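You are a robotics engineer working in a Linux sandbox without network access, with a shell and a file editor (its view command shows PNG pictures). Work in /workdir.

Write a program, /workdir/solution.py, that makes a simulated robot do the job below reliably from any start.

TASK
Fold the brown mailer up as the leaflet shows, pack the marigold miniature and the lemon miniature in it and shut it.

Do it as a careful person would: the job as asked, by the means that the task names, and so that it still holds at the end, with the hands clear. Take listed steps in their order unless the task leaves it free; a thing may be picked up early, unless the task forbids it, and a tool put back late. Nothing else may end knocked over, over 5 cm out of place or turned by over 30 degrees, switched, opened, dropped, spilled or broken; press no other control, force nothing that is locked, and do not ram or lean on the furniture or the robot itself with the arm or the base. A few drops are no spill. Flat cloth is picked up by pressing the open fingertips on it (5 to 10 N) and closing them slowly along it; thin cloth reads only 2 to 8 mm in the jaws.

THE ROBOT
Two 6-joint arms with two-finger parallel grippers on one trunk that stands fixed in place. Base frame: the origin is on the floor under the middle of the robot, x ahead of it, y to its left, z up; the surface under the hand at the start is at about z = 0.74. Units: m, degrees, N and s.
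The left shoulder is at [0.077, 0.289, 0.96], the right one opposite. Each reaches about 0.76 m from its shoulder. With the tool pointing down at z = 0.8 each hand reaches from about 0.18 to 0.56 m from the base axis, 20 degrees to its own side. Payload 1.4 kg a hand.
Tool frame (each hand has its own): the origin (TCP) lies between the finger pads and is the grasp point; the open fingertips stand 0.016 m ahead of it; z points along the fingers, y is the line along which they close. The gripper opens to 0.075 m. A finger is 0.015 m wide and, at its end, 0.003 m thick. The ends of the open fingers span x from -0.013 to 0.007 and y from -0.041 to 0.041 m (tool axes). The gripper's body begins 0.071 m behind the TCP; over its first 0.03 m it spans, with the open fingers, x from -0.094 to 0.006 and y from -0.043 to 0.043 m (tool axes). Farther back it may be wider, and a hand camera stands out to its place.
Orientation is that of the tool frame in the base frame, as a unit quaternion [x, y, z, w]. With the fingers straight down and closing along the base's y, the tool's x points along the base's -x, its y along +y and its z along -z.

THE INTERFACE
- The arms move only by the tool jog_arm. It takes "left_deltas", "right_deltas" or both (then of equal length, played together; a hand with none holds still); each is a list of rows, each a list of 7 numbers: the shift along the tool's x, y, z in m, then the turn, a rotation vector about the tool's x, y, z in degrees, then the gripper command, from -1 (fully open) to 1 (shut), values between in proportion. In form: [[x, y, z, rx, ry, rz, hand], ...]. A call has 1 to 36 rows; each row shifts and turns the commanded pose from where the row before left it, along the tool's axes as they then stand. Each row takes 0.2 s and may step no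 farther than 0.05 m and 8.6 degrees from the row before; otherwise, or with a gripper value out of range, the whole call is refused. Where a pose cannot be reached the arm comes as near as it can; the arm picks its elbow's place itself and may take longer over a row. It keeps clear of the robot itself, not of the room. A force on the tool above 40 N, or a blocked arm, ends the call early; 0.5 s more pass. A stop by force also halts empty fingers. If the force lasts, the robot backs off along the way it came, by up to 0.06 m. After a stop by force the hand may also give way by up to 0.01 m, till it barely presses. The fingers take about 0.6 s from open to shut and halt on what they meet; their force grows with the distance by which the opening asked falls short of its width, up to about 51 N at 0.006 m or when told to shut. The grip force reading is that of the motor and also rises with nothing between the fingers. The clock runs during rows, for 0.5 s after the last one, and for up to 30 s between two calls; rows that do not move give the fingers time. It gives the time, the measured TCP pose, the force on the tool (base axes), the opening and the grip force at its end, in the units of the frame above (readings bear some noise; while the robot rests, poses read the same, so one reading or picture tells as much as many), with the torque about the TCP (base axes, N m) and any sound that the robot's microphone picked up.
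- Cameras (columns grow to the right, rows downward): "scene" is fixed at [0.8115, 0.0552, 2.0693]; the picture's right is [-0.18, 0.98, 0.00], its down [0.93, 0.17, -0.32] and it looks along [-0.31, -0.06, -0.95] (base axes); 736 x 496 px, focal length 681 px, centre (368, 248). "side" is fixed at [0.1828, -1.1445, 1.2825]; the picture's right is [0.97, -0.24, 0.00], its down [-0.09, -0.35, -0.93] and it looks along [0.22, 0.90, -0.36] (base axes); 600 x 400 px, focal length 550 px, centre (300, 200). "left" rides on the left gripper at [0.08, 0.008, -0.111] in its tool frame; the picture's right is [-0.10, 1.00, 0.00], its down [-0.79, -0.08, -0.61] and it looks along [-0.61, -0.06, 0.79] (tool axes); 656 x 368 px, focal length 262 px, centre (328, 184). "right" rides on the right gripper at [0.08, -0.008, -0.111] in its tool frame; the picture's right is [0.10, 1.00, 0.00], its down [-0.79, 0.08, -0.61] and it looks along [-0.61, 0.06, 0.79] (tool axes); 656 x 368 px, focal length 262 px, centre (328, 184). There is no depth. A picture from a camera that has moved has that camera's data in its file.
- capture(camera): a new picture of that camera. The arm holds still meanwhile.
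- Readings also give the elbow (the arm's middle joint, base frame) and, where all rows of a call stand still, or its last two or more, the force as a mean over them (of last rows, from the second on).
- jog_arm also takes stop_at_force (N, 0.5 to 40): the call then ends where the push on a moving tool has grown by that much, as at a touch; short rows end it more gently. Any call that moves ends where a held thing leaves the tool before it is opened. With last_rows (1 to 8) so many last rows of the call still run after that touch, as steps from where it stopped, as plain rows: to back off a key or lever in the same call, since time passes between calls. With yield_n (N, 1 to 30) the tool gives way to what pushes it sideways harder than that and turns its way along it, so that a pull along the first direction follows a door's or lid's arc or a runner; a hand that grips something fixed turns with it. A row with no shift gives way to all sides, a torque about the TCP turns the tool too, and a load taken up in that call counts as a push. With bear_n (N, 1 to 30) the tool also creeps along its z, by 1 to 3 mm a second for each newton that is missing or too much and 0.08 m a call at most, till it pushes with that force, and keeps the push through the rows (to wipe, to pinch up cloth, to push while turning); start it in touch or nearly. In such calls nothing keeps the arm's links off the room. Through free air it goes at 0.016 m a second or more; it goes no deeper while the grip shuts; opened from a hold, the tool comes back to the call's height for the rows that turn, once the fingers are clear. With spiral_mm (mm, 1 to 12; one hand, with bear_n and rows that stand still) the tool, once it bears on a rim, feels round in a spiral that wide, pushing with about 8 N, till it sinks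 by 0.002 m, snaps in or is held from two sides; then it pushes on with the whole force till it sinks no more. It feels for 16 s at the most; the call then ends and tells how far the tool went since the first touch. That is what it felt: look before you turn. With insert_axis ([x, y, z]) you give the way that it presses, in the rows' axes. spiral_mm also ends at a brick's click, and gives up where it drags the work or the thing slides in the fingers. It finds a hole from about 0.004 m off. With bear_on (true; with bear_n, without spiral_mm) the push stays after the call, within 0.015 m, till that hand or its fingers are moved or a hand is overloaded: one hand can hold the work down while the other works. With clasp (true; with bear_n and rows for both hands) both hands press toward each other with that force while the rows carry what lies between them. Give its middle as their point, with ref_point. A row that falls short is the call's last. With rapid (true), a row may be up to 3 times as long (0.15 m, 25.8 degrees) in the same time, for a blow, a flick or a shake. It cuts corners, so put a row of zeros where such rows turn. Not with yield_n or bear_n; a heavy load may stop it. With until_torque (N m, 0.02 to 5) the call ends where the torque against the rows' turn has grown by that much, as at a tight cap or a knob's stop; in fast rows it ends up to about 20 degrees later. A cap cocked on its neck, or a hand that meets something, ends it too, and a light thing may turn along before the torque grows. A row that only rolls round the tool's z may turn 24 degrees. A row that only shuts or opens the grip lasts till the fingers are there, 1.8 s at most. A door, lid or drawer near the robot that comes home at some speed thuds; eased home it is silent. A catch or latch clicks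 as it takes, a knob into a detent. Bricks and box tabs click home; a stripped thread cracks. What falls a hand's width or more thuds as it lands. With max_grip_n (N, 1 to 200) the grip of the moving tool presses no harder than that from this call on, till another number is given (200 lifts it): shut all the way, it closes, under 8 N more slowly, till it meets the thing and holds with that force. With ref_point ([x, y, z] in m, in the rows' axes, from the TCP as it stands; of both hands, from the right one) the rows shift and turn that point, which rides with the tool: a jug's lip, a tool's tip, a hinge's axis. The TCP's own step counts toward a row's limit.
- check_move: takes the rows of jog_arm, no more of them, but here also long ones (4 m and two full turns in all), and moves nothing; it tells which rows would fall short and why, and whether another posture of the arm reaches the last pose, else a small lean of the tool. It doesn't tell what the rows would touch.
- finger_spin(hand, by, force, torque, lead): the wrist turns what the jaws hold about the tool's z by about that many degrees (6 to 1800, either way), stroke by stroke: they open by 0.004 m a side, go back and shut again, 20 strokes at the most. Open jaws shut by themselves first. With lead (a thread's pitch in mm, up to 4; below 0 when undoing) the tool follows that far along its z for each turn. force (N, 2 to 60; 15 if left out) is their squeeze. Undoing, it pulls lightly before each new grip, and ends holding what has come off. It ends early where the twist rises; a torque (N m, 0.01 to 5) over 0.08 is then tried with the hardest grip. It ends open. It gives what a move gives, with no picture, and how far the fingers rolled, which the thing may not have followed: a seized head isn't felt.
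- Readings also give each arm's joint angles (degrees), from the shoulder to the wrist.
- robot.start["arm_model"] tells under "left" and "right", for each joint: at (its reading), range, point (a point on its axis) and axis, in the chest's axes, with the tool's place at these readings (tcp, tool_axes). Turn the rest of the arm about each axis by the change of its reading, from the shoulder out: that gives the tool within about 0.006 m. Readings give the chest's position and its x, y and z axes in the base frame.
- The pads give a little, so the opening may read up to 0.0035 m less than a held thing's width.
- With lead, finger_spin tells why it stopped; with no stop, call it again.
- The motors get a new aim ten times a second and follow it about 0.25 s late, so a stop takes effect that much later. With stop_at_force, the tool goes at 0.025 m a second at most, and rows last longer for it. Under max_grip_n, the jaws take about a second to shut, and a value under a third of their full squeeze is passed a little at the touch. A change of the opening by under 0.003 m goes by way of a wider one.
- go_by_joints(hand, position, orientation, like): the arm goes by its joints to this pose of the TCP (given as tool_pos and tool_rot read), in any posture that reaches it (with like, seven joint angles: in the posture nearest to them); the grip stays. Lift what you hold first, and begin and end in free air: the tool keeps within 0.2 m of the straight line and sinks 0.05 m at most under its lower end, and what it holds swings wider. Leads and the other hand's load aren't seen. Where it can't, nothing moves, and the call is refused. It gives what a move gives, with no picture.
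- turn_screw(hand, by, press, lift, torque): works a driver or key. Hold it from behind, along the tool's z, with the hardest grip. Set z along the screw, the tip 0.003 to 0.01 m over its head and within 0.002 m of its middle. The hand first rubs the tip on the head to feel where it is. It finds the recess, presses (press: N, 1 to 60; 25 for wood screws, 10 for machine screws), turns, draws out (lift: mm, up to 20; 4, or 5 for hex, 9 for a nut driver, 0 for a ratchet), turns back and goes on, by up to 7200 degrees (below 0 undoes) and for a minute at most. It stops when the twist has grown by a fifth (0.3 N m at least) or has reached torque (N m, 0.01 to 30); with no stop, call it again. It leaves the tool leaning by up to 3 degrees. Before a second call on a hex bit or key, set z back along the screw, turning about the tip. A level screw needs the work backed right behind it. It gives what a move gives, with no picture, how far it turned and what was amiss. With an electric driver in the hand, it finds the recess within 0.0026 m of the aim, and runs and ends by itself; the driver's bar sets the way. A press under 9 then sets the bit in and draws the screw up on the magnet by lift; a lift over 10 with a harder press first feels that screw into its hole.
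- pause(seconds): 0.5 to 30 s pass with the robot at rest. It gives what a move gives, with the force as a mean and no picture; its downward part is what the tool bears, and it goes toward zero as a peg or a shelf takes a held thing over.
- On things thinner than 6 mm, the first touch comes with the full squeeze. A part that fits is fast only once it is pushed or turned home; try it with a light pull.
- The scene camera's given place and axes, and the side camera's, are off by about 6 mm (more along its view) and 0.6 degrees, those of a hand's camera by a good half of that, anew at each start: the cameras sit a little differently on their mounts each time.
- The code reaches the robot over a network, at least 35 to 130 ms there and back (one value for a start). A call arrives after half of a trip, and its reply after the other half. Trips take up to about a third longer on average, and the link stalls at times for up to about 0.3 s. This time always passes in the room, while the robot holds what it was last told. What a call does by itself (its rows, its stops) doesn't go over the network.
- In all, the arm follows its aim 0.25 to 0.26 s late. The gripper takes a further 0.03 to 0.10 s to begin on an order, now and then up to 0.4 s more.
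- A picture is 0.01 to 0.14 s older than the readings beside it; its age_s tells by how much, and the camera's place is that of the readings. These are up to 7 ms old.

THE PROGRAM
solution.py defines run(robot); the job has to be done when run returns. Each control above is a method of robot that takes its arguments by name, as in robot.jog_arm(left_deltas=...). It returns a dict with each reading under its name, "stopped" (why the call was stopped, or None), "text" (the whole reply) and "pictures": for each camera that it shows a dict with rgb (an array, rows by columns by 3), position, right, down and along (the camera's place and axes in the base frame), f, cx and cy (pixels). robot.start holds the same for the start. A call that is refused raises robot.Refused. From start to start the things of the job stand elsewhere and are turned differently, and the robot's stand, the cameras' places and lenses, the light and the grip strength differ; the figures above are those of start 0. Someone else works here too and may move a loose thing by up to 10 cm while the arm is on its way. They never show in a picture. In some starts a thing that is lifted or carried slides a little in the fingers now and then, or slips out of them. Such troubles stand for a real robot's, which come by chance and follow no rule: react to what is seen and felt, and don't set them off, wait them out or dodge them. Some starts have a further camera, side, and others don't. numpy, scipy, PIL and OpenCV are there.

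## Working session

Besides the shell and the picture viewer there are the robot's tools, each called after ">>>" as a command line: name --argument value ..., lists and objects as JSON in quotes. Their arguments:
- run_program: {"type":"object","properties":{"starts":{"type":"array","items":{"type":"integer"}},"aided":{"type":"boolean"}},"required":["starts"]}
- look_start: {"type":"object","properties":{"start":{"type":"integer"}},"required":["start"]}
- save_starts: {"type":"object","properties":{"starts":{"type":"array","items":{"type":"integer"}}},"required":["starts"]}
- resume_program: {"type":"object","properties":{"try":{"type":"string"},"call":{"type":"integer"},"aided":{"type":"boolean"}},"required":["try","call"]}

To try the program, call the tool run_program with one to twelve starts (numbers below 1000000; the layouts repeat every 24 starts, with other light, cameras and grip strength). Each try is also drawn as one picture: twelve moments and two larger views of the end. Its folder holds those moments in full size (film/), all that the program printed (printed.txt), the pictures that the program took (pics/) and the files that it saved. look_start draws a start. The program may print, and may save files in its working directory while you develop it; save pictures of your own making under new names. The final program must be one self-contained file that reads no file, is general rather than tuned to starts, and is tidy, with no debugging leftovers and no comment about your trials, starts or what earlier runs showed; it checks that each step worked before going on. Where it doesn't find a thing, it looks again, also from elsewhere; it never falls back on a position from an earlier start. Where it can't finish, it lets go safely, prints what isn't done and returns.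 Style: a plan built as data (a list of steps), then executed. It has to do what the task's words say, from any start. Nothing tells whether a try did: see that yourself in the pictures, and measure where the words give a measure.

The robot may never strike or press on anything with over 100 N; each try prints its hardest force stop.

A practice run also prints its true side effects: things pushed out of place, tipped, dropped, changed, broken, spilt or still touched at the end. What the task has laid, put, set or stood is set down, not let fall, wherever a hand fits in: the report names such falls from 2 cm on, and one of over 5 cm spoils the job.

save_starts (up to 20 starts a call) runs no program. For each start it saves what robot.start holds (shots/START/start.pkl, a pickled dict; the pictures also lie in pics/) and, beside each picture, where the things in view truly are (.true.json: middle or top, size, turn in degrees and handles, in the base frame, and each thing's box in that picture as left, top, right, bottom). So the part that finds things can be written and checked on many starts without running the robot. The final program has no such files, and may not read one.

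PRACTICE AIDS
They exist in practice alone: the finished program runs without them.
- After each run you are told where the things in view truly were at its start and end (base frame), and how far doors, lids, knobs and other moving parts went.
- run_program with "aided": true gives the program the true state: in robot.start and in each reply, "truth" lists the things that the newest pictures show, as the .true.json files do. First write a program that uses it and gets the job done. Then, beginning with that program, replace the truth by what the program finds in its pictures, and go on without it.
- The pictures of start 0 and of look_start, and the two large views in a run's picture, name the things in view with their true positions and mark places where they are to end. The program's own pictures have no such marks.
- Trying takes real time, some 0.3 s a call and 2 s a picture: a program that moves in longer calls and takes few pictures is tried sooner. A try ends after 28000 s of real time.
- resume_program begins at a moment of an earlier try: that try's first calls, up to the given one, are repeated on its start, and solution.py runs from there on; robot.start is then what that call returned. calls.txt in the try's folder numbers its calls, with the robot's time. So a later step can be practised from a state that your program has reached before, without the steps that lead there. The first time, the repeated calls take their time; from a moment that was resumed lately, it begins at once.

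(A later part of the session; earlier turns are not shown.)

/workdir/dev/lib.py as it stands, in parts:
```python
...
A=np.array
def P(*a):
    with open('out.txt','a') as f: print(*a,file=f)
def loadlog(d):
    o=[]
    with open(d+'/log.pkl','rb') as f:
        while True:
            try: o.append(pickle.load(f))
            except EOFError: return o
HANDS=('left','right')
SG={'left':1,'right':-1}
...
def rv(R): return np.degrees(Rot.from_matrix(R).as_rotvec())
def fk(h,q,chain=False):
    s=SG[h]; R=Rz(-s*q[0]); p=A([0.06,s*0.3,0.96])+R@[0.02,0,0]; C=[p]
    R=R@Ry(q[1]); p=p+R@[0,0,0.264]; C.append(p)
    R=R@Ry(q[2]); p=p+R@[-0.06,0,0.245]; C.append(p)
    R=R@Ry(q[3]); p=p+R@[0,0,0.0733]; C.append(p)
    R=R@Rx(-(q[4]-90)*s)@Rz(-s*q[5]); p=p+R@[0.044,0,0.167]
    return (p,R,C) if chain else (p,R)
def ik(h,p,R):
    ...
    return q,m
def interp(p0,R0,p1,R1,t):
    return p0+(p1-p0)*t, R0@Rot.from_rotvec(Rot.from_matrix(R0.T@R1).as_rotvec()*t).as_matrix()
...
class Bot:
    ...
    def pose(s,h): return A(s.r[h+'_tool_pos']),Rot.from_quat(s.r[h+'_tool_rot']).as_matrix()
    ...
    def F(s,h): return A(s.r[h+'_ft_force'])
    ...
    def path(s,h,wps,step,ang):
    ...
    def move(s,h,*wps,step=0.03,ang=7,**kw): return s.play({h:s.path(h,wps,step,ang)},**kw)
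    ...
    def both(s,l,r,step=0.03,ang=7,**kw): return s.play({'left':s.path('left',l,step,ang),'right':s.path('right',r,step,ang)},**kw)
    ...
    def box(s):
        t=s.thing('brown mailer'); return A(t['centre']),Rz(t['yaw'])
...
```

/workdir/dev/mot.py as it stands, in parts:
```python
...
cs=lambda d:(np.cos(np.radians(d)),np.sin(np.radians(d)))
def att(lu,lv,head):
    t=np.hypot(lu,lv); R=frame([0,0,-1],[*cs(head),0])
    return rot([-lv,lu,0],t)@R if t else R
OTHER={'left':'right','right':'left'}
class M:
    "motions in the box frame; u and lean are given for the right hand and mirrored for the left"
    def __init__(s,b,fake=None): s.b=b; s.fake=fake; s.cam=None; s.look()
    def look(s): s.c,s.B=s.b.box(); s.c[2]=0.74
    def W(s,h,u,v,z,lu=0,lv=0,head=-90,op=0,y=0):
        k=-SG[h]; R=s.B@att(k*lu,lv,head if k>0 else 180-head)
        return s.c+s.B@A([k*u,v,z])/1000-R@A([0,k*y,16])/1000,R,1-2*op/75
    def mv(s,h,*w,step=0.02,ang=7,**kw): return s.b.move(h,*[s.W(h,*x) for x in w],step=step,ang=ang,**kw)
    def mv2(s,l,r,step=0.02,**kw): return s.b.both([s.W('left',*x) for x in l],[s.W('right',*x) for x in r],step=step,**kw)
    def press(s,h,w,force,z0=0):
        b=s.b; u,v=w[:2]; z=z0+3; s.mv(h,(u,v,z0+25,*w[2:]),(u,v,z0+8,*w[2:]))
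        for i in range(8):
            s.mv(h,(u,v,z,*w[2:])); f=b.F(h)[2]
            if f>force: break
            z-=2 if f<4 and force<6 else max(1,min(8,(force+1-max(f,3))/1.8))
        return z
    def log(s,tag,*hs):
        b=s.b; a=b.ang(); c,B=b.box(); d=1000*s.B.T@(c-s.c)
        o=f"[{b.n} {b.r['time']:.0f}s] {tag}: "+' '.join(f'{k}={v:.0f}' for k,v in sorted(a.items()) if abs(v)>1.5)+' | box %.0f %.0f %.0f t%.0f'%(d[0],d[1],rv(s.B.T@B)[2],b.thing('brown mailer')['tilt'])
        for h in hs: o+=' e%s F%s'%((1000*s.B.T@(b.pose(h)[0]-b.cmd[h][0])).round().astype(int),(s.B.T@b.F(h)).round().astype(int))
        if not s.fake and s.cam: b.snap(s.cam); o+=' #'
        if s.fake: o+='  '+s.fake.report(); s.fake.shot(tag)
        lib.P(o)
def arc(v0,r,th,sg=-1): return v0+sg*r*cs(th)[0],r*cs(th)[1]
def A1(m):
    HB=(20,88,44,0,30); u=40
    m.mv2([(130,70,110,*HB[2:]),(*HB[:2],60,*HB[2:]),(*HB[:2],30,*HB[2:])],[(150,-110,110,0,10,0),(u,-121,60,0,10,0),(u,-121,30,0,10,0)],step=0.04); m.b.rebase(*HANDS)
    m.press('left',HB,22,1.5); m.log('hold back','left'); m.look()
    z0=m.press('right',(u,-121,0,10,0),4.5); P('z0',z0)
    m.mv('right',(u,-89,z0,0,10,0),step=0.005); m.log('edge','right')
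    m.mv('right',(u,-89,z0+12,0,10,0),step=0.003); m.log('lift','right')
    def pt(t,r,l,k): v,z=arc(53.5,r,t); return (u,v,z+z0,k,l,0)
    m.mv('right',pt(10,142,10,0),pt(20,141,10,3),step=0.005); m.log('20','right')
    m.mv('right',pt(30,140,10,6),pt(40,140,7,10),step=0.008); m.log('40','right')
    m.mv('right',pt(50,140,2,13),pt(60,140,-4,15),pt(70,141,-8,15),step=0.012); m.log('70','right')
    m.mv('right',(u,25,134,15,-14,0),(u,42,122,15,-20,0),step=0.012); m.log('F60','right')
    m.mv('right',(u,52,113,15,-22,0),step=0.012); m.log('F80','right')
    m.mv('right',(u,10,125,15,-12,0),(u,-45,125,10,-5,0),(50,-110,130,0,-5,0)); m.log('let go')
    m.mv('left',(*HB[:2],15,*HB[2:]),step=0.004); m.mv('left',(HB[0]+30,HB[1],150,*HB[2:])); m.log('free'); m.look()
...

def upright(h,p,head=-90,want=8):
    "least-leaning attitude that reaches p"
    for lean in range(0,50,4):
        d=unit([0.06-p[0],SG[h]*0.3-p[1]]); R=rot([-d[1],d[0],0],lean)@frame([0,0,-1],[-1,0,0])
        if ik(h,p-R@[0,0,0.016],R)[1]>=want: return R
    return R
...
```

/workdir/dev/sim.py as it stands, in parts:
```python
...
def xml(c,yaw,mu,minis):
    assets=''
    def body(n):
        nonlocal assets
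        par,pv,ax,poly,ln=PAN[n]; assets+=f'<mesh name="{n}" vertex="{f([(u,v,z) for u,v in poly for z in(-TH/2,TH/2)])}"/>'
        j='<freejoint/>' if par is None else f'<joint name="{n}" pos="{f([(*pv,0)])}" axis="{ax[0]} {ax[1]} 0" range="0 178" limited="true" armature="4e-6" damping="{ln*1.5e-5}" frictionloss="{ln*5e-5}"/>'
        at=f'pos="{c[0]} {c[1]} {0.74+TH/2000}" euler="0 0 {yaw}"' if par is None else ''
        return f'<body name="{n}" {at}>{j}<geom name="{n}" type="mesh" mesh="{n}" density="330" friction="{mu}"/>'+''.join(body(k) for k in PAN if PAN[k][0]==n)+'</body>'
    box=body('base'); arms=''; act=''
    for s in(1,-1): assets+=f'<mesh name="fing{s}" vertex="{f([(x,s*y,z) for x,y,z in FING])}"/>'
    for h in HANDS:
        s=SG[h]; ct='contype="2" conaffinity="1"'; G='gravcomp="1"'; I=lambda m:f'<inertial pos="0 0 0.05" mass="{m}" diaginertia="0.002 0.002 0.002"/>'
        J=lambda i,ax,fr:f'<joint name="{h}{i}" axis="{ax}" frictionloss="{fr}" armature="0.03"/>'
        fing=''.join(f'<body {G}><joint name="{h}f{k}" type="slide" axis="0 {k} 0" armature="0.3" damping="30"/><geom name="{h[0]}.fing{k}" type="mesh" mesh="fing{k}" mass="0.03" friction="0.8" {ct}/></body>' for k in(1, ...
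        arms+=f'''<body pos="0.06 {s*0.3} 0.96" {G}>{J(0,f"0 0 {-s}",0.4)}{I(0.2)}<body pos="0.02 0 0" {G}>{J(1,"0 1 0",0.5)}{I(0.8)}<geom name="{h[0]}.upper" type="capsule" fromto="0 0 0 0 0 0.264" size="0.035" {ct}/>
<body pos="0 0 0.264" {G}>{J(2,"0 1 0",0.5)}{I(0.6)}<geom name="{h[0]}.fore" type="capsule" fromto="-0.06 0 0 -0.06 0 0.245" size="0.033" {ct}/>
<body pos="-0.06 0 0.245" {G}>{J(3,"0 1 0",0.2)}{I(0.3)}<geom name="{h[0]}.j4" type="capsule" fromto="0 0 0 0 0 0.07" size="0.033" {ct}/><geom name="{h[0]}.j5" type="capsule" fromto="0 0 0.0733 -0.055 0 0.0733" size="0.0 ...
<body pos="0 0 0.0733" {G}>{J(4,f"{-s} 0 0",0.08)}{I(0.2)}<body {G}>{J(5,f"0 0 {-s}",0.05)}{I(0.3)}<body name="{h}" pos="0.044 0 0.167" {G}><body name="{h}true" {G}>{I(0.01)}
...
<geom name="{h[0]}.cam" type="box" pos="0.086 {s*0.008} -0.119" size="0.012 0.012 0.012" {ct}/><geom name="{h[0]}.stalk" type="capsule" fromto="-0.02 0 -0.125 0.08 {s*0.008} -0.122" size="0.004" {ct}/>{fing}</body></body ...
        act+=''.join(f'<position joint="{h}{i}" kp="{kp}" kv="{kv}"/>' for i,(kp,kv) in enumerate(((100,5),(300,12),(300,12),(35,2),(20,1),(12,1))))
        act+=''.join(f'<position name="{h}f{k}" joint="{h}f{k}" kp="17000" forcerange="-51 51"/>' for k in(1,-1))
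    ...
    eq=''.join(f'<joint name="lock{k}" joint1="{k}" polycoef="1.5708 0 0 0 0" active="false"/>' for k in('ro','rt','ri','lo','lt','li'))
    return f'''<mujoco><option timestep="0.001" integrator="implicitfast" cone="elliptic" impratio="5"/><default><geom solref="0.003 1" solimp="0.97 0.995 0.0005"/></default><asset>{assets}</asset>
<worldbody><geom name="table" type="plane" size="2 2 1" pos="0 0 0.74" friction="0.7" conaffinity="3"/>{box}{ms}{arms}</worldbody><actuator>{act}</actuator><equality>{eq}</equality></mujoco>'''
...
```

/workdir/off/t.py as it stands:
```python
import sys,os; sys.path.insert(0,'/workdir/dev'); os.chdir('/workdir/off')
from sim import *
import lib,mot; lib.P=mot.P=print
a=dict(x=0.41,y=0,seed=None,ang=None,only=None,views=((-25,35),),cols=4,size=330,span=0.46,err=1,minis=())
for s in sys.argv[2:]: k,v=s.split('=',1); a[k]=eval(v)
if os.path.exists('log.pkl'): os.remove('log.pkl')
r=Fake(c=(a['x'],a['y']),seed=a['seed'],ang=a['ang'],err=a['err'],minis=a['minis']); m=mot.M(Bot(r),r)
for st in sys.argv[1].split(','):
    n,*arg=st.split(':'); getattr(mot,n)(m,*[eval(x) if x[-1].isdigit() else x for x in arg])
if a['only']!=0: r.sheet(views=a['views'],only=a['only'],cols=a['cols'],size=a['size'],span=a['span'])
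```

```bash
cd /workdir; cat > off/kp.py <<'E'
import sys,glob; sys.path.insert(0,'/workdir/dev')
from lib import *
def jac(h,q):
    p,R=fk(h,q); J=[]
    for i in range(6):
        d=np.zeros(6); d[i]=0.01; p2,R2=fk(h,q+d); J.append(np.r_[p2-p,np.radians(rv(R2@R.T))]/np.radians(0.01))
    return A(J).T
for runs in (['020_start3','023_start3','024_start3','028_start3'],['022_start0'],['022_start24'],['022_start48']):
  X=[];T=[]
  for d in runs:
    for e in loadlog('/workdir/runs/'+d):
        if 'left_tool_pos' not in e or e['stopped'] or any('reach' in k for k in e): continue
        for h in HANDS:
            q=ik(h,A(e[h+'_tool_pos']),Rot.from_quat(e[h+'_tool_rot']).as_matrix())[0]; qc=ik(h,*e['cmd'][h])[0]
            X.append(q-qc); T.append(jac(h,q).T@np.r_[e[h+'_ft_force'],e[h+'_wrist_torque']])
  X=A(X);T=A(T); print(runs,len(X))
  for i in range(6):
    c=np.polyfit(T[:,i],X[:,i],1); r=X[:,i]-np.polyval(c,T[:,i]); print('  ',i,'kp %.1f  off %.2f deg  res %.2f  range'%(57.3/c[0],c[1],r.std()),np.percentile(X[:,i],[1,20,80,99]).round(1),np.percentile(T[:,i],[1,20,80,99]).round(2))
E
python off/kp.py; python - <<'E'
import sys; sys.path.insert(0,'/workdir/dev')
from lib import *
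for e in loadlog('/workdir/runs/028_start3')[1:12]:
    h='left'; q=ik(h,A(e[h+'_tool_pos']),Rot.from_quat(e[h+'_tool_rot']).as_matrix())[0]; print(e['n'],(q-ik(h,*e['cmd'][h])[0]).round(1),e['left_ft_force'],e['left_wrist_torque'],e['left_tool_pos'])
E
```

```text
['020_start3', '023_start3', '024_start3', '028_start3'] 564
   0 kp 305.2  off 0.09 deg  res 0.20  range [-0.5 -0.3  0.3  0.7] [-3.02 -1.67  0.51  1.95]
   1 kp 991.7  off -0.47 deg  res 0.85  range [-2.1 -1.3  0.2  1.9] [-9.46 -7.45  0.28  1.88]
   2 kp 294.0  off -0.00 deg  res 0.56  range [-2.1 -0.9  0.4  1.1] [-4.6  -3.62  0.94  3.11]
   3 kp 55.8  off 0.09 deg  res 1.95  range [-6.7 -1.6  1.8  4.5] [-2.07 -0.69  0.66  3.28]
   4 kp 16.9  off -0.34 deg  res 0.99  range [-6.4 -4.5 -0.2  2. ] [-1.77 -1.   -0.01  0.69]
   5 kp 22.9  off 0.26 deg  res 0.59  range [-1.2 -0.1  1.3  2.1] [-0.27 -0.02  0.34  0.52]
['022_start0'] 250
   0 kp 412.4  off 0.04 deg  res 0.10  range [-0.4 -0.2  0.1  0.4] [-3.09 -1.85  0.32  1.07]
   1 kp 522.8  off -0.19 deg  res 0.22  range [-1.1 -0.9 -0.   0.5] [-8.8  -6.86  0.92  2.46]
   2 kp 373.8  off -0.11 deg  res 0.27  range [-0.8 -0.6  0.1  1. ] [-4.13 -3.37  1.38  4.64]
   3 kp 41.5  off 0.21 deg  res 1.82  range [-3.2 -1.9  2.   4.7] [-1.48 -0.71  0.64  3.3 ]
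   4 kp 14.5  off -0.17 deg  res 0.63  range [-4.  -3.7 -0.5  0.5] [-1.14 -0.81 -0.07  0.17]
   5 kp 23.8  off 0.33 deg  res 0.49  range [-1.1  0.5  1.3  1.7] [-0.32  0.11  0.38  0.61]
['022_start24'] 254
   0 kp 443.6  off -0.01 deg  res 0.08  range [-0.4 -0.2  0.1  0.2] [-2.78 -1.79  0.3   1.06]
   1 kp 426.1  off -0.21 deg  res 0.24  range [-1.3 -1.1 -0.1  0.6] [-8.63 -6.61  0.87  2.22]
   2 kp 726.1  off 0.07 deg  res 0.23  range [-0.5 -0.2  0.2  1. ] [-3.79 -3.27  1.47  4.08]
   3 kp 42.3  off 0.09 deg  res 2.00  range [-3.5 -2.3  2.2  4.8] [-1.65 -0.75  0.65  3.01]
   4 kp 15.3  off -0.14 deg  res 0.56  range [-3.8 -3.3 -0.3  0.6] [-0.97 -0.77 -0.07  0.2 ]
   5 kp 24.9  off 0.26 deg  res 0.52  range [-1.2  0.5  1.2  1.8] [-0.33  0.09  0.37  0.57]
['022_start48'] 250
   0 kp 371.5  off 0.01 deg  res 0.13  range [-0.4 -0.3  0.1  0.5] [-2.68 -1.77  0.33  1.03]
   1 kp 409.5  off -0.16 deg  res 0.24  range [-1.4 -1.1  0.1  0.8] [-8.83 -6.72  1.02  2.32]
   2 kp 569.7  off -0.02 deg  res 0.18  range [-0.5 -0.3  0.2  0.6] [-4.09 -3.24  1.55  4.23]
   3 kp 34.2  off 0.07 deg  res 1.85  range [-3.4 -2.5  2.1  4.6] [-1.46 -0.77  0.57  3.09]
   4 kp 14.2  off 0.00 deg  res 0.62  range [-3.8 -3.6 -0.4  0.6] [-1.05 -0.79 -0.09  0.16]
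   5 kp 22.0  off 0.35 deg  res 0.47  range [-1.   0.6  1.4  1.7] [-0.32  0.11  0.38  0.61]
53 [ 0.  -0.3  0.1  1.2 -0.6 -0.6] [-0.2, 0.8, 2.4] [0.01, 0.07, -0.06] [0.4932, 0.0315, 0.7826]
54 [ 0.  -0.2 -0.2  0.2  0.2 -0.1] [-0.5, 1.4, 5.0] [0.12, 0.03, -0.07] [0.4988, 0.0311, 0.7636]
55 [ 0.  -0.5 -0.2 -0.  -0.5 -0.1] [-4.4, 3.8, 10.3] [0.09, 0.12, -0.04] [0.4997, 0.0289, 0.7623]
56 [-0.1 -0.8 -0.5 -0.4 -1.7 -0.1] [-4.2, 5.0, 15.8] [0.09, 0.09, -0.02] [0.5023, 0.0255, 0.7608]
57 [-0.1 -0.6 -0.5 -3.5 -2.4 -0. ] [-2.8, 2.2, 11.0] [0.02, 0.12, 0.04] [0.5111, 0.0197, 0.7613]
58 [ 0.1 -0.8 -0.6 -4.9 -2.9 -0. ] [-1.4, 1.4, 13.8] [0.04, 0.08, 0.11] [0.5152, 0.0147, 0.7597]
59 [ 0.  -0.8 -0.9 -5.3 -4.4 -0.2] [-4.6, 1.6, 16.1] [0.02, 0.1, 0.07] [0.5157, 0.0106, 0.7589]
60 [-0.  -0.8 -1.  -5.7 -5.5 -0.4] [-3.9, 2.0, 18.5] [0.0, 0.16, 0.06] [0.5161, 0.0077, 0.7579]
61 [ 0.1 -1.  -0.8 -6.1 -5.9 -0.3] [-4.1, 1.1, 19.4] [-0.02, 0.11, 0.07] [0.5162, 0.0058, 0.7575]
62 [ 0.1 -1.1 -0.8 -6.2 -6.3 -0.4] [-5.1, 0.8, 18.8] [-0.01, 0.14, 0.08] [0.5162, 0.0045, 0.7573]
63 [ 0.1 -1.1 -0.9 -6.1 -6.4 -0.5] [-4.6, 1.7, 19.3] [-0.02, 0.12, 0.08] [0.5162, 0.0043, 0.7573]
```

```bash
cd /workdir; cat > off/kp.py <<'E'
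import sys,glob; sys.path.insert(0,'/workdir/dev')
from lib import *
def jac(h,q):
    p,R=fk(h,q); J=[]
    for i in range(6):
        d=np.zeros(6); d[i]=0.01; p2,R2=fk(h,q+d); J.append(np.r_[p2-p,np.radians(rv(R2@R.T))]/np.radians(0.01))
    return A(J).T
for runs in (['023_start3','024_start3','028_start3'],):
  X=[];T=[];T2=[]
  for d in runs:
    for e in loadlog('/workdir/runs/'+d):
        if 'left_tool_pos' not in e or e['stopped'] or any('reach' in k for k in e): continue
        for h in HANDS:
            q=ik(h,A(e[h+'_tool_pos']),Rot.from_quat(e[h+'_tool_rot']).as_matrix())[0]; qc=ik(h,*e['cmd'][h])[0]
            X.append(q-qc); T.append(jac(h,q).T@np.r_[e[h+'_ft_force'],e[h+'_wrist_torque']]); T2.append(SG[h])
  X=A(X);T=A(T);T2=A(T2); print(runs,len(X))
  import cv2
  im=np.full((500,1500,3),255,'u1')
  for i in range(6):
    for x,t,s in zip(X[:,i],T[:,i],T2): cv2.circle(im,(int(i%3*500+250+x/abs(X[:,i]).max()*230),int(i//3*250+125-t/abs(T[:,i]).max()*115)),2,(200,0,0) if s>0 else (0,0,200),-1)
    cv2.putText(im,'%d dq %.1f tau %.2f'%(i,abs(X[:,i]).max(),abs(T[:,i]).max()),(i%3*500+5,i//3*250+15),0,.5,0); cv2.line(im,(i%3*500+250,i//3*250),(i%3*500+250,i//3*250+250),0); cv2.line(im,(i%3*500,i//3*250+125),(i%3*500+490,i//3*250+125),0)
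  cv2.imwrite('/workdir/v/a.png',im)
E
python off/kp.py
```

```text
['023_start3', '024_start3', '028_start3'] 464
```

View /workdir/v/a.png

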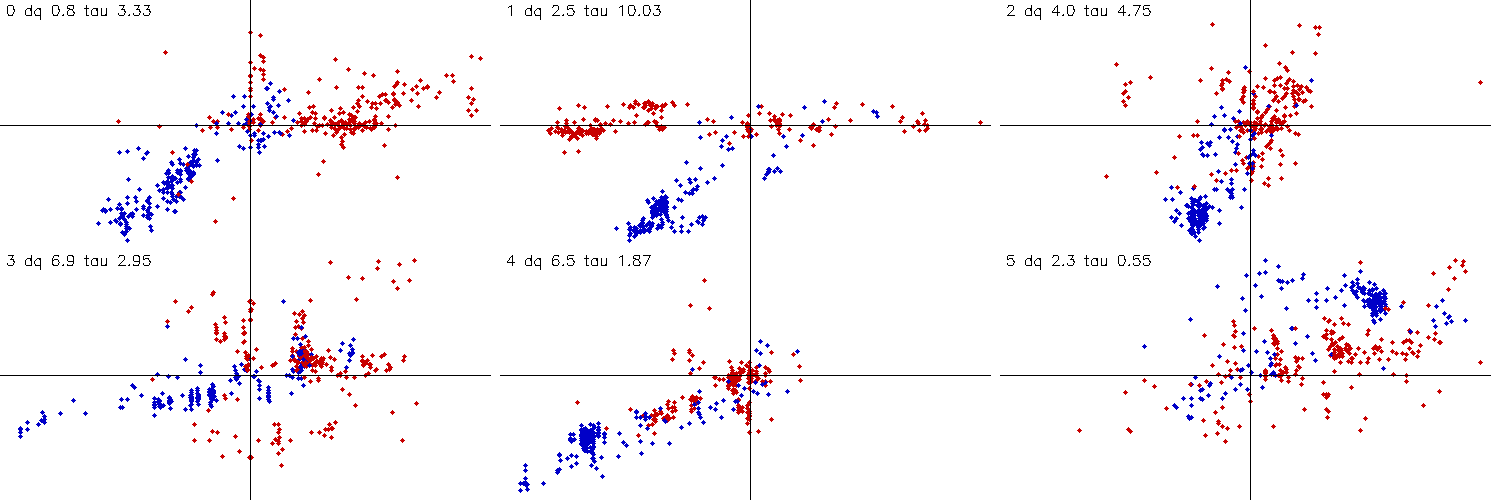

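```bash
cd /workdir; cp dev/mot.py dev/mot_old.py; python - <<'E'
s=open('dev/sim.py').read()
s=s.replace("((100,5),(300,12),(300,12),(35,2),(20,1),(12,1))","((250,8),(400,14),(250,12),(13,1.2),(15,1),(15,1))").replace('J(3,"0 1 0",0.2)','J(3,"0 1 0",0.25)').replace('mass="0.03" friction="0.8"','mass="0.03" friction="0.7"')
open('dev/sim.py','w').write(s)
s=open('dev/lib.py').read()
s=s.replace("def interp(","""KP=A([300,450,250,13,15,15.])
def pushing(h,tip,p,R,f):
    "the command under which the fingertip, held at its place, exerts the force f"
    q,mg=ik(h,p,R); d=R.T@(tip-p); at=lambda q:(lambda p,R:p+R@d)(*fk(h,q))
    J=A([(at(q+0.01*e)-at(q))/np.radians(0.01) for e in np.eye(6)])
    return fk(h,q+np.degrees(J@f/KP)) if mg>0 else (p,R)
def interp(""")
open('dev/lib.py','w').write(s)
s=open('dev/mot.py').read()
i=s.index('class M:'); j=s.index('    def log(')
s=s[:i]+'''def w(u,v,z,o=(0,0,-90),op=0,y=0,f=None): return (u,v,z,*o,op,y,f)
class M:
    "motions in the box frame; u and lean are given for the right hand and mirrored for the left"
    trim={h:np.zeros(3) for h in HANDS}
    def __init__(s,b,fake=None): s.b=b; s.fake=fake; s.cam=None; s.look(); s.last={}
    def look(s): s.c,s.B=s.b.box(); s.c[2]=0.74
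    def W(s,h,u,v,z,lu=0,lv=0,head=-90,op=0,y=0,f=None):
        k=-SG[h]; R=s.B@att(k*lu,lv,head if k>0 else 180-head); tip=s.c+s.B@A([k*u,v,z])/1000; p=tip-R@A([0,k*y,16])/1000
        if f is not None: p,R=pushing(h,tip,p,R,s.B@(A(f)*[k,1,1]))
        return p+s.trim[h],R,1-2*op/75
    def mv(s,h,*w,step=0.02,ang=7,**kw): s.last[h]=w[-1]; return s.b.move(h,*[s.W(h,*x) for x in w],step=step,ang=ang,**kw)
    def mv2(s,l,r,step=0.02,**kw): s.last={'left':l[-1],'right':r[-1]}; return s.b.both([s.W('left',*x) for x in l],[s.W('right',*x) for x in r],step=step,**kw)
    def settle(s,*hs):
        for h in hs:
            tip=lambda p,R:p+R@[0,0,0.016]
            s.trim[h]=tip(*s.b.cmd[h])-tip(*s.b.pose(h))
    def tip(s,h):
        p,R=s.b.pose(h); return 1000*s.B.T@(p+R@[0,0,0.016]-s.c)*[-SG[h],1,1]
    def hold(s,h,u,v,o,force,z=1.5):
        s.mv(h,w(u,v,z+14,o)); s.settle(h); s.mv(h,w(u,v,z-2,o),w(u,v,z-2,o,f=(0,0,-force)),step=0.006)
    def lift(s,h,u,v,o,z=1.5):
        s.mv(h,w(u,v,z,o),w(u,v,z+20,o),step=0.008)
    def feel(s,h,u,v,o,force=4.5,z0=0):
        b=s.b; z=z0+3; s.mv(h,w(u,v,z0+12,o)); s.settle(h)
        for i in range(9):
            s.mv(h,w(u,v,z,o))
            if b.F(h)[2]>force: break
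            z-=2
        return z
'''+s[j:]
s=s.replace("""o+=' e%s F%s'%((1000*s.B.T@(b.pose(h)[0]-b.cmd[h][0])).round().astype(int),(s.B.T@b.F(h)).round().astype(int))""","""o+=' %s%s F%s'%(h[0],s.tip(h).round().astype(int),(s.B.T@b.F(h)*[-SG[h],1,1]).round().astype(int))""")
i=s.index('def A1(m)'); j=s.index('def upright(')
s=s[:i]+'''L_,R_=HANDS
def A1(m,H=(36,-8,0),hu=15,u=35,N=6):
    O=(0,10,0)
    m.mv2([w(130,70,110,H),w(hu,82,60,H),w(hu,82,30,H)],[w(150,-110,110,O),w(u,-121,60,O),w(u,-121,30,O)],step=0.04)
    m.hold(L_,hu,82,H,18); m.log('hold back',L_); m.look()
    z0=m.feel(R_,u,-121,O); P('z0',z0)
    def pt(t,l,k=0,dz=0): c,s=cs(t); return w(u,53.5-160*c,160*s+z0+dz,(k,l,0),f=(0,N*c,-N*s))
    m.mv(R_,w(u,-107,z0,O),pt(0,10),step=0.005); m.log('edge',R_)
    m.mv(R_,pt(4.5,10),step=0.003); m.log('lift',R_)
    m.mv(R_,pt(10,10,0,2),pt(20,10,0,3),step=0.005); m.log('20',R_)
    m.mv(R_,pt(30,10,3,3),pt(40,7,6,3),step=0.008); m.log('40',R_)
    def pt(t,r,l,k): return w(u,*arc(53.5,r,t),(k,l,0))
    m.mv(R_,pt(50,142,2,13),pt(60,140,-4,15),pt(75,141,-8,15),step=0.012); m.log('75',R_)
    m.mv(R_,w(u,45,136,(15,-14,0)),step=0.012); m.log('F30',R_)
    m.mv(R_,w(u,66,126,(15,-20,0)),step=0.012); m.log('F60',R_)
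    m.mv(R_,w(u,20,130,(15,-12,0)),w(u,-45,125,(10,-5,0)),w(50,-110,130,(0,-5,0))); m.log('let go')
    m.lift(L_,hu,82,H); m.mv(L_,w(hu+30,82,150,H)); m.log('free'); m.look()
HS=(172,5,(30,0,-45))
def A3(m,U=70,lu=56,lv=-14,hd=-95,v0=160):
    far=np.clip((m.c[0]-0.41)/0.08,0,1); lv-=14*far
    H=(55,-15,(42,-10,10)); O=(lu,lv,hd)
    m.mv2([w(90,30,150,H[2]),w(*H[:2],70,H[2])],[w(150,-60,150,(20,0,-45)),w(185,120,100,O),w(165,v0,30,O)],step=0.04); m.settle(R_)
    m.hold(L_,*H,16); m.log('hold base',L_); m.look()
    def pt(t,r,u,*o): return w(u,*arc(53.5,r,t,1),o)
    r=v0-53.5
    m.mv(R_,w(150,v0,12,O),w(U+15,v0,12,O)); m.log('under',R_)
    m.mv(R_,pt(15,r,U,*O),pt(30,r,U-5,*O)); m.log('30',R_)
    m.mv(R_,pt(45,r,U-10,lu,lv+4,hd),pt(65,r,U-15,lu-2,lv+10,hd),pt(90,100,55,50,lv+16,-90)); m.log('90',R_)
    m.mv(R_,pt(65,r,55,lu-2,lv+10,hd),pt(35,r,50,lu,lv+4,hd)); m.log('wait',R_)
    m.lift(L_,*H); m.mv(L_,w(100,-10,40,H[2]),w(*HS[:2],30,HS[2]))
    m.hold(L_,*HS,18); m.log('hold flap',L_); m.look()
    m.mv(R_,pt(60,r,45,lu-2,lv+10,hd),pt(85,100,40,50,lv+16,-90),pt(105,95,35,42,8,-88)); m.log('105',R_)
    m.mv(R_,pt(122,88,30,32,8,-85),pt(140,82,30,24,8,-85)); m.log('140',R_)
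    m.mv(R_,pt(150,78,30,18,5,-85),pt(165,76,30,15,0,-85),step=0.01); m.log('165',R_)
    m.mv(R_,pt(145,80,40,25,8,-85),pt(120,90,50,35,5,-85),pt(95,100,70,42,0,-85),pt(68,105,100,45,-5,-85),pt(68,105,190,45,-5,-85)); m.log('up'); m.look()
def A4(m,deep=9):
    u=15; O=(5,-10,0)
    m.mv(R_,w(190,0,120,(30,0,-45)),w(120,-110,90,(10,-5,-10)),w(u,-120,60,O),w(u,-120,25,O),step=0.04); m.settle(R_)
    m.mv(R_,w(u,-105,12,O),w(u,-74,24,O,f=(0,2,0)),w(u,-50,34,O,f=(0,4,0)),step=0.012); m.log('F90',R_)
    m.mv(R_,w(u,-30,33,O,f=(0,3,-2)),w(u,-19,23,O,f=(0,2,-4)),step=0.01); m.log('F145',R_)
    m.mv(R_,w(u,-15,deep,O,f=(0,1,-6)),step=0.005); m.log('F168',R_)
    m.mv(R_,w(u,-20,28,O),w(u,-45,42,O),w(u,-80,45,O),w(u,-85,80,O)); m.log('up')

'''+s[j:]
open('dev/mot.py','w').write(s)
E
python off/t.py A1 only=0 | cut -c1-220; python off/t.py A3,A4 "ang={'B':25,'F':35}" only=0 | cut -c1-220
```

```text
[3 8s] hold back:  | box 0 0 0 t0 l[14 81  5] F[ 3 -3 28]  l.f:B=27 | gap40 lim(15, 'l', -9, 3, 103, 73, 90, -9)
z0 -1
[8 13s] edge:  | box 0 0 0 t0 r[  36 -109    1] F[ 0 -7  5]  l.f:B=27 r.f:table=9 r.f:F=5 | gap37 lim(38, 'r')
[9 15s] lift:  | box 0 1 0 t0 r[ 28 -84   8] F[ 0 -1 -1]  r.f:table=3 r.f:F=7 l.f:B=24 | gap35 lim(42, 'r')
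[10 17s] 20:  | box 0 1 0 t0 r[ 19 -67  50] F[ 1 -1 -2]  l.f:B=23 | gap4 l.fore/r.j5 lim(34, 'r')
[11 19s] 40:  | box 0 1 0 t0 r[ 22 -42 100] F[-1  0 -1]  l.f:B=23 | gap0 l.fore/r.j5 lim(31, 'r')
[12 21s] 75:  | box 0 1 0 t0 r[ 32  17 134] F[ 2 -4  0]  l.f:B=22 | gap21 l.slab/r.fing-1 lim(32, 'r')
[13 22s] F30:  | box 0 1 0 t0 r[ 34  43 133] F[0 0 1]  l.f:B=22 | gap15 l.slab/r.fing1 lim(39, 'r')
[14 23s] F60:  | box 0 1 0 t0 r[ 33  64 123] F[-1  1  2]  l.f:B=22 | gap11 l.slab/r.fing1 lim(46, 'r')
[15 26s] let go:  | box 0 1 0 t0  l.f:B=22 | gap8 l.slab/r.fing-1 lim(33, 'r')
[17 30s] free:  | box 0 1 0 t0  l.f:B=21 | gap45 lim(47, 'l')
[3 9s] hold base: B=22 F=35 | box 1 -1 0 t0 l[ 51 -15   6] F[ 7 -4 33]  l.f:base=34 | gap120 lim(15, 'l', -9, 3, 103, 73, 90, -9)
[4 10s] under: B=28 F=34 rw=2 | box -0 2 1 t0 r[ 90 161   8] F[ 5  3 -1]  l.f:base=30 r.f:rw=5 | gap120 lim(32, 'r')
[5 12s] 30: B=41 F=34 rw=37 | box -4 9 6 t0 r[ 69 147  47] F[ 2  6 -2]  l.f:base=31 r.f:rw=5 | gap120 lim(36, 'r')
[6 13s] 90: B=95 F=35 L=6 rw=22 | box -5 12 7 t0 r[ 54  67 100] F[ 0  5 -1]  l.f:base=27 r.f:rw=7 r.f:L=5 | gap120 lim(36, 'r')
[7 15s] wait: B=58 F=35 rw=30 | box -5 12 7 t0 r[ 51 142  60] F[ 1 -4  1]  l.f:base=23 r.f:L=3 r.f:rw=1 | gap119 lim(36, 'r')
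[11 23s] hold flap: B=51 F=35 rw=25 | box -8 1 4 t2 l[171   5   4] F[ 2  0 27]  l.f:base=21 r.f:rw=1 l.f:li=26 | gap120 lim(45, 'l')
[12 26s] 105: B=78 F=35 L=-18 li=2 lo=2 lt=7 rw=34 | box -7 -10 -3 t11 r[ 52  77 102] F[23  9 16]  r.f:rw=9 l.f:li=30 r.slab:rw=30 r.f:L=8 l.slab:lw=3 | gap120 lim(31, 'r')
[13 27s] 140: B=131 F=15 L=-84 T=-11 lbe=-8 lfe=6 lo=7 rw=77 | box -15 -13 -3 t7 r[60 30 63] F[31  8 25]  r.f:L=7 r.slab:rw=27 r.f:rw=25 l.f:li=34 r.slab:T=31 | gap120 lim(32, 'r')
[14 28s] 165: B=154 F=35 L=-91 T=-53 lbe=-6 rbe=-6 rw=95 | box -17 -11 -2 t0 r[76  4 31] F[31  8 30]  r.slab:T=35 r.slab:rw=13 r.f:rw=27 l.f:li=34 l.f:lw=5 | gap120 lim(35, 'r')
[15 32s] up: B=127 F=35 L=-56 T=-27 lw=-22 rw=51 | box -17 -16 -4 t0  r.slab:T=13 r.slab:rw=12 r.f:rw=28 l.f:li=32 l.slab:lw=17 | gap120 lim(24, 'r')
[17 38s] F90: B=116 F=92 L=-47 T=-27 lw=-23 rw=51 | box 3 2 0 t0 r[ 16 -54  30] F[ 4 -8 -3]  l.slab:lw=13 l.f:li=15 r.f:F=9 | gap90 lim(25, 'r')
[18 39s] F145: B=114 F=141 L=-46 T=-27 lw=-22 rw=51 | box 4 3 1 t0 r[ 16 -30  20] F[ 3 -8  4]  r.f:F=7 l.slab:lw=12 l.f:li=15 | gap73 lim(53, 'r')
[19 40s] F168: B=79 F=153 L=-15 T=-27 lfe=-5 lw=-9 rfe=-6 rw=51 | box 4 3 1 t0 r[ 17 -27  14] F[ 1 -9 20]  r.f:F=22 l.slab:lw=12 l.f:li=29 | gap70 lim(53, 'r')
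[20 42s] up: B=79 F=81 L=-15 T=-27 lw=-9 rw=51 | box 5 6 2 t0  r.f:F=21 l.f:li=27 | gap68 lim(47, 'r')
```

```bash
cd /workdir
python - <<'E'
s=open('dev/mot.py').read()
i=s.index('def A1(m'); j=s.index('HS=(172')
s=s[:i]+'''def roles(m): return (L_,R_) if m.B[1,1]>0 else (R_,L_)
def raise_tuck(m,h,v0,N=5):
    O=(0,-10,0); R=261-v0
    z0=m.feel(h,0,276,O); P('z0',z0)
    def pt(t,l,dz=0,n=N): c,s=cs(t); return w(0,v0+R*c,R*s+z0+dz,(0,l,0),f=(0,-n*c,-n*s))
    m.mv(h,w(0,261,z0,O),pt(0,-10),step=0.005); m.log('edge',h)
    m.mv(h,pt(700/R,-10),step=0.003); m.log('lift',h)
    m.mv(h,pt(10,-10,2),pt(20,-8,3),step=0.006); m.log('20',h)
    m.mv(h,pt(30,-2,3),pt(40,6,3),step=0.010); m.log('40',h)
def C1(m):
    h,k=roles(m); H=(0,-80,(0,-40,180)); O=(0,-10,0)
    W={h:[w(0,276,80,O),w(0,276,30,O)],k:[w(0,-120,90,H[2]),w(*H[:2],30,H[2])]}; m.mv2(W[L_],W[R_],step=0.04)
    m.hold(k,*H,16); m.log('hold front',k); m.look()
    raise_tuck(m,h,-53.5)
    def pt(t,r,l): return w(0,*arc(-53.5,r,t,1),(0,l,0))
    m.mv(h,pt(50,292,18),pt(65,285,30),step=0.015); m.log('65',h)
    m.mv(h,pt(78,275,38),pt(90,270,40),step=0.015); m.log('90',h)
    m.mv(h,pt(70,275,38),pt(50,285,38),pt(35,290,40),pt(25,295,40)); m.log('back',h)
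    m.lift(k,*H); m.mv(k,w(0,-135,70,H[2])); m.log('free',h)
    m.mv(h,pt(14,300,40),pt(5,305,40),w(0,290,25,(0,35,0)),w(0,290,60,(0,15,0))); m.log('down'); m.look()
def C2(m):
    h,k=roles(m); H=(0,-32,(0,-48,180)); O=(0,-10,0)
    W={h:[w(0,282,80,O),w(0,280,30,O)],k:[w(0,-110,110,H[2]),w(0,-45,35,H[2])]}; m.mv2(W[L_],W[R_],step=0.04)
    m.hold(k,*H,16); m.log('hold base',k); m.look()
    raise_tuck(m,h,53.5)
    def pt(t,r,l,f=0): c,s=cs(t); return w(0,*arc(53.5,r,t,1),(0,l,0),f=(0,-f*s,f*c))
    m.mv(h,pt(50,187,18),pt(65,182,28),pt(80,170,35),pt(95,150,35),step=0.015); m.log('95',h)
    m.mv(h,pt(110,135,30,1),pt(125,120,24,1),pt(138,105,18,1),step=0.015); m.log('138',h)
    m.mv(k,w(*H[:2],3,H[2]),w(0,-40,14,H[2]),w(0,-170,120,H[2])); m.log('holder out',h)
    m.mv(h,pt(150,70,10,2),pt(158,45,5,4),step=0.012); m.log('158',h)
    m.mv(h,pt(172,42,0,9),step=0.005); m.log('172',h)
    m.mv(h,pt(155,55,5),pt(135,90,18),pt(110,130,30),pt(85,160,36),pt(62,185,36),pt(58,230,30)); m.log('up'); m.look()
'''+s[j:]
open('dev/mot.py','w').write(s)
s=open('off/t.py').read()
s=s.replace("a=dict(x=0.41,","a=dict(yaw=-90,x=0.41,").replace("seed=a['seed']","yaw=a['yaw'],seed=a['seed']")
open('off/t.py','w').write(s)
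E
python off/t.py C1,C2 yaw=-25 y=-0.02 "views=((-20,20),)" span=0.62 size=300 cols=5| cut -c1-200
```

```text
[3 6s] hold front:  | box 0 0 0 t0 r[ -2 -79   3] F[ 0 -3 23]  r.f:F=22 | gap120 lim(15, 'l', -9, 3, 103, 73, 90, -9)
z0 -3
[9 11s] edge:  | box 0 0 0 t0 l[ -1 265   1] F[0 4 6]  r.f:F=21 l.f:table=9 | gap120 lim(26, 'l')
[10 12s] lift:  | box 0 -0 -0 t0 l[ -2 264   7] F[ 1  5 -1]  l.f:table=7 r.f:F=18 l.f:T=5 | gap120 lim(27, 'l')
[11 17s] 20:  | box 1 -0 -0 t0 l[ -8 230 102] F[10 -1 -3]  r.f:F=18 l.f:T=2 | gap120 lim(9, 'l', 16, 62, 38, 78, 94, -7)
   UNREACHABLE left (np.float64(-23.859102562317048), 11) [0.4943 0.1511 0.9564] [ 17.  64.  14. 103.  84.  -8.]Traceback (most recent call last):
  File "/workdir/off/t.py", line 9, in <module>
    n,*arg=st.split(':'); getattr(mot,n)(m,*[eval(x) if x[-1].isdigit() else x for x in arg])
                          ~~~~~~~~~~~~~~^^^^^^^^^^^^^^^^^^^^^^^^^^^^^^^^^^^^^^^^^^^^^^^^^^^^^
  File "/workdir/dev/mot.py", line 59, in C1
    raise_tuck(m,h,-53.5)
    ~~~~~~~~~~^^^^^^^^^^^
  File "/workdir/dev/mot.py", line 54, in raise_tuck
    m.mv(h,pt(30,-2,3),pt(40,6,3),step=0.010); m.log('40',h)
    ~~~~^^^^^^^^^^^^^^^^^^^^^^^^^^^^^^^^^^^^^
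  File "/workdir/dev/mot.py", line 18, in mv
    def mv(s,h,*w,step=0.02,ang=7,**kw): s.last[h]=w[-1]; return s.b.move(h,*[s.W(h,*x) for x in w],step=step,ang=ang,**kw)
                                                                 ~~~~~~~~^^^^^^^^^^^^^^^^^^^^^^^^^^^^^^^^^^^^^^^^^^^^^^^^^^
  File "/workdir/dev/lib.py", line 103, in move
    def move(s,h,*wps,step=0.03,ang=7,**kw): return s.play({h:s.path(h,wps,step,ang)},**kw)
                                                    ~~~~~~^^^^^^^^^^^^^^^^^^^^^^^^^^^^^^^^^
  File "/workdir/dev/lib.py", line 89, in play
    if m[0]<0: P('   UNREACHABLE',h,m,v[m[1]][0],ik(h,*v[m[1]][:2])[0].round(0)); raise Halt
                                                                                  ^^^^^^^^^^
lib.Halt
```

```bash
cd /workdir; python - <<'E'
s=open('dev/mot.py').read()
s=s.replace("def pt(t,l,dz=0,n=N): c,s=cs(t); return w(0,v0+R*c,R*s+z0+dz,(0,l,0),f=(0,-n*c,-n*s))","def pt(t,l,dz=0,n=N): c,s=cs(t); return w(0,v0+R*c,R*s+z0+dz,(R*s/9,l,0),f=(0,-n*c,-n*s))")
s=s.replace("def pt(t,r,l): return w(0,*arc(-53.5,r,t,1),(0,l,0))","def pt(t,r,l): return w(0,*arc(-53.5,r,t,1),(r*cs(t)[1]/9,l,0))")
s=s.replace("return w(0,*arc(53.5,r,t,1),(0,l,0),f=(0,-f*s,f*c))","return w(0,*arc(53.5,r,t,1),(r*s/9,l,0),f=(0,-f*s,f*c))")
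s=s.replace("m.mv(h,pt(78,275,38),pt(90,270,40),step=0.015); m.log('90',h)\n    m.mv(h,pt(70,275,38),","m.mv(h,pt(80,275,38),step=0.015); m.log('80',h)\n    m.mv(h,pt(65,280,38),")
open('dev/mot.py','w').write(s)
s=open('dev/sim.py').read()
s=s.replace('density="330" friction="{mu}"','density="330" friction="{1.6 if n in STICKY else mu}"').replace("TH=1.5","TH=1.5; STICKY=('T','ri','li')").replace('cone="elliptic" impratio="5"','cone="elliptic" impratio="20"')
open('dev/sim.py','w').write(s)
E
python off/t.py C1,C2 yaw=-25 y=-0.02 "views=((-20,20),)" span=0.62 size=300 cols=5 2>&1| cut -c1-200
```

```text
[3 6s] hold front:  | box 0 0 0 t0 r[ -2 -81   3] F[ 0 -8 27]  r.f:F=26 | gap120 lim(15, 'l', -9, 3, 103, 73, 90, -9)
z0 -3
[9 11s] edge:  | box 0 0 0 t0 l[  0 264   1] F[0 4 6]  r.f:F=26 l.f:table=11 | gap120 lim(26, 'l')
[10 12s] lift:  | box 0 0 0 t0 l[  0 264   8] F[-6  6  0]  l.f:table=6 r.f:F=21 l.f:T=5 | gap120 lim(29, 'l')
[11 17s] 20: B=9 F=3 L=19 T=4 | box 0 0 0 t3 l[  0 237 104] F[-3  3  1]  r.f:F=20 l.f:T=5 | gap120 lim(31, 'l')
[12 20s] 40: L=7 | box 0 0 0 t0 l[ -2 179 198] F[-1  0 -1]  r.f:F=20 l.f:T=2 | gap120 lim(30, 'l')
[13 22s] 65: L=7 | box 0 0 0 t0 l[  0  70 254] F[-4  1  2]  r.f:F=19 | gap120 lim(31, 'l')
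[14 23s] 80: L=7 | box 0 0 0 t0 l[ -1  -3 267] F[-3  1  2]  r.f:F=19 | gap120 lim(40, 'l')
[15 27s] back: L=7 | box 0 0 0 t0 l[ -8 215 123] F[10 -7 -2]  r.f:F=18 | gap120 lim(10, 'l', 2, 60, 44, 77, 47, -24)
[17 30s] free: L=7 | box 0 0 0 t0 l[ -5 215 123] F[0 0 0]  r.f:F=18 | gap120 lim(38, 'r')
   UNREACHABLE left (np.float64(-47.816449424796346), 7) [0.5408 0.2506 0.7764] [ -2.  88.  14.  96.  59. -32.]
Traceback (most recent call last):
  File "/workdir/off/t.py", line 9, in <module>
    n,*arg=st.split(':'); getattr(mot,n)(m,*[eval(x) if x[-1].isdigit() else x for x in arg])
                          ~~~~~~~~~~~~~~^^^^^^^^^^^^^^^^^^^^^^^^^^^^^^^^^^^^^^^^^^^^^^^^^^^^^
  File "/workdir/dev/mot.py", line 65, in C1
    m.mv(h,pt(14,300,40),pt(5,305,40),w(0,290,25,(0,35,0)),w(0,290,60,(0,15,0))); m.log('down'); m.look()
    ~~~~^^^^^^^^^^^^^^^^^^^^^^^^^^^^^^^^^^^^^^^^^^^^^^^^^^^^^^^^^^^^^^^^^^^^^^^^
  File "/workdir/dev/mot.py", line 18, in mv
    def mv(s,h,*w,step=0.02,ang=7,**kw): s.last[h]=w[-1]; return s.b.move(h,*[s.W(h,*x) for x in w],step=step,ang=ang,**kw)
                                                                 ~~~~~~~~^^^^^^^^^^^^^^^^^^^^^^^^^^^^^^^^^^^^^^^^^^^^^^^^^^
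  File "/workdir/dev/lib.py", line 103, in move
    def move(s,h,*wps,step=0.03,ang=7,**kw): return s.play({h:s.path(h,wps,step,ang)},**kw)
                                                    ~~~~~~^^^^^^^^^^^^^^^^^^^^^^^^^^^^^^^^^
  File "/workdir/dev/lib.py", line 89, in play
    if m[0]<0: P('   UNREACHABLE',h,m,v[m[1]][0],ik(h,*v[m[1]][:2])[0].round(0)); raise Halt
                                                                                  ^^^^^^^^^^
lib.Halt
```

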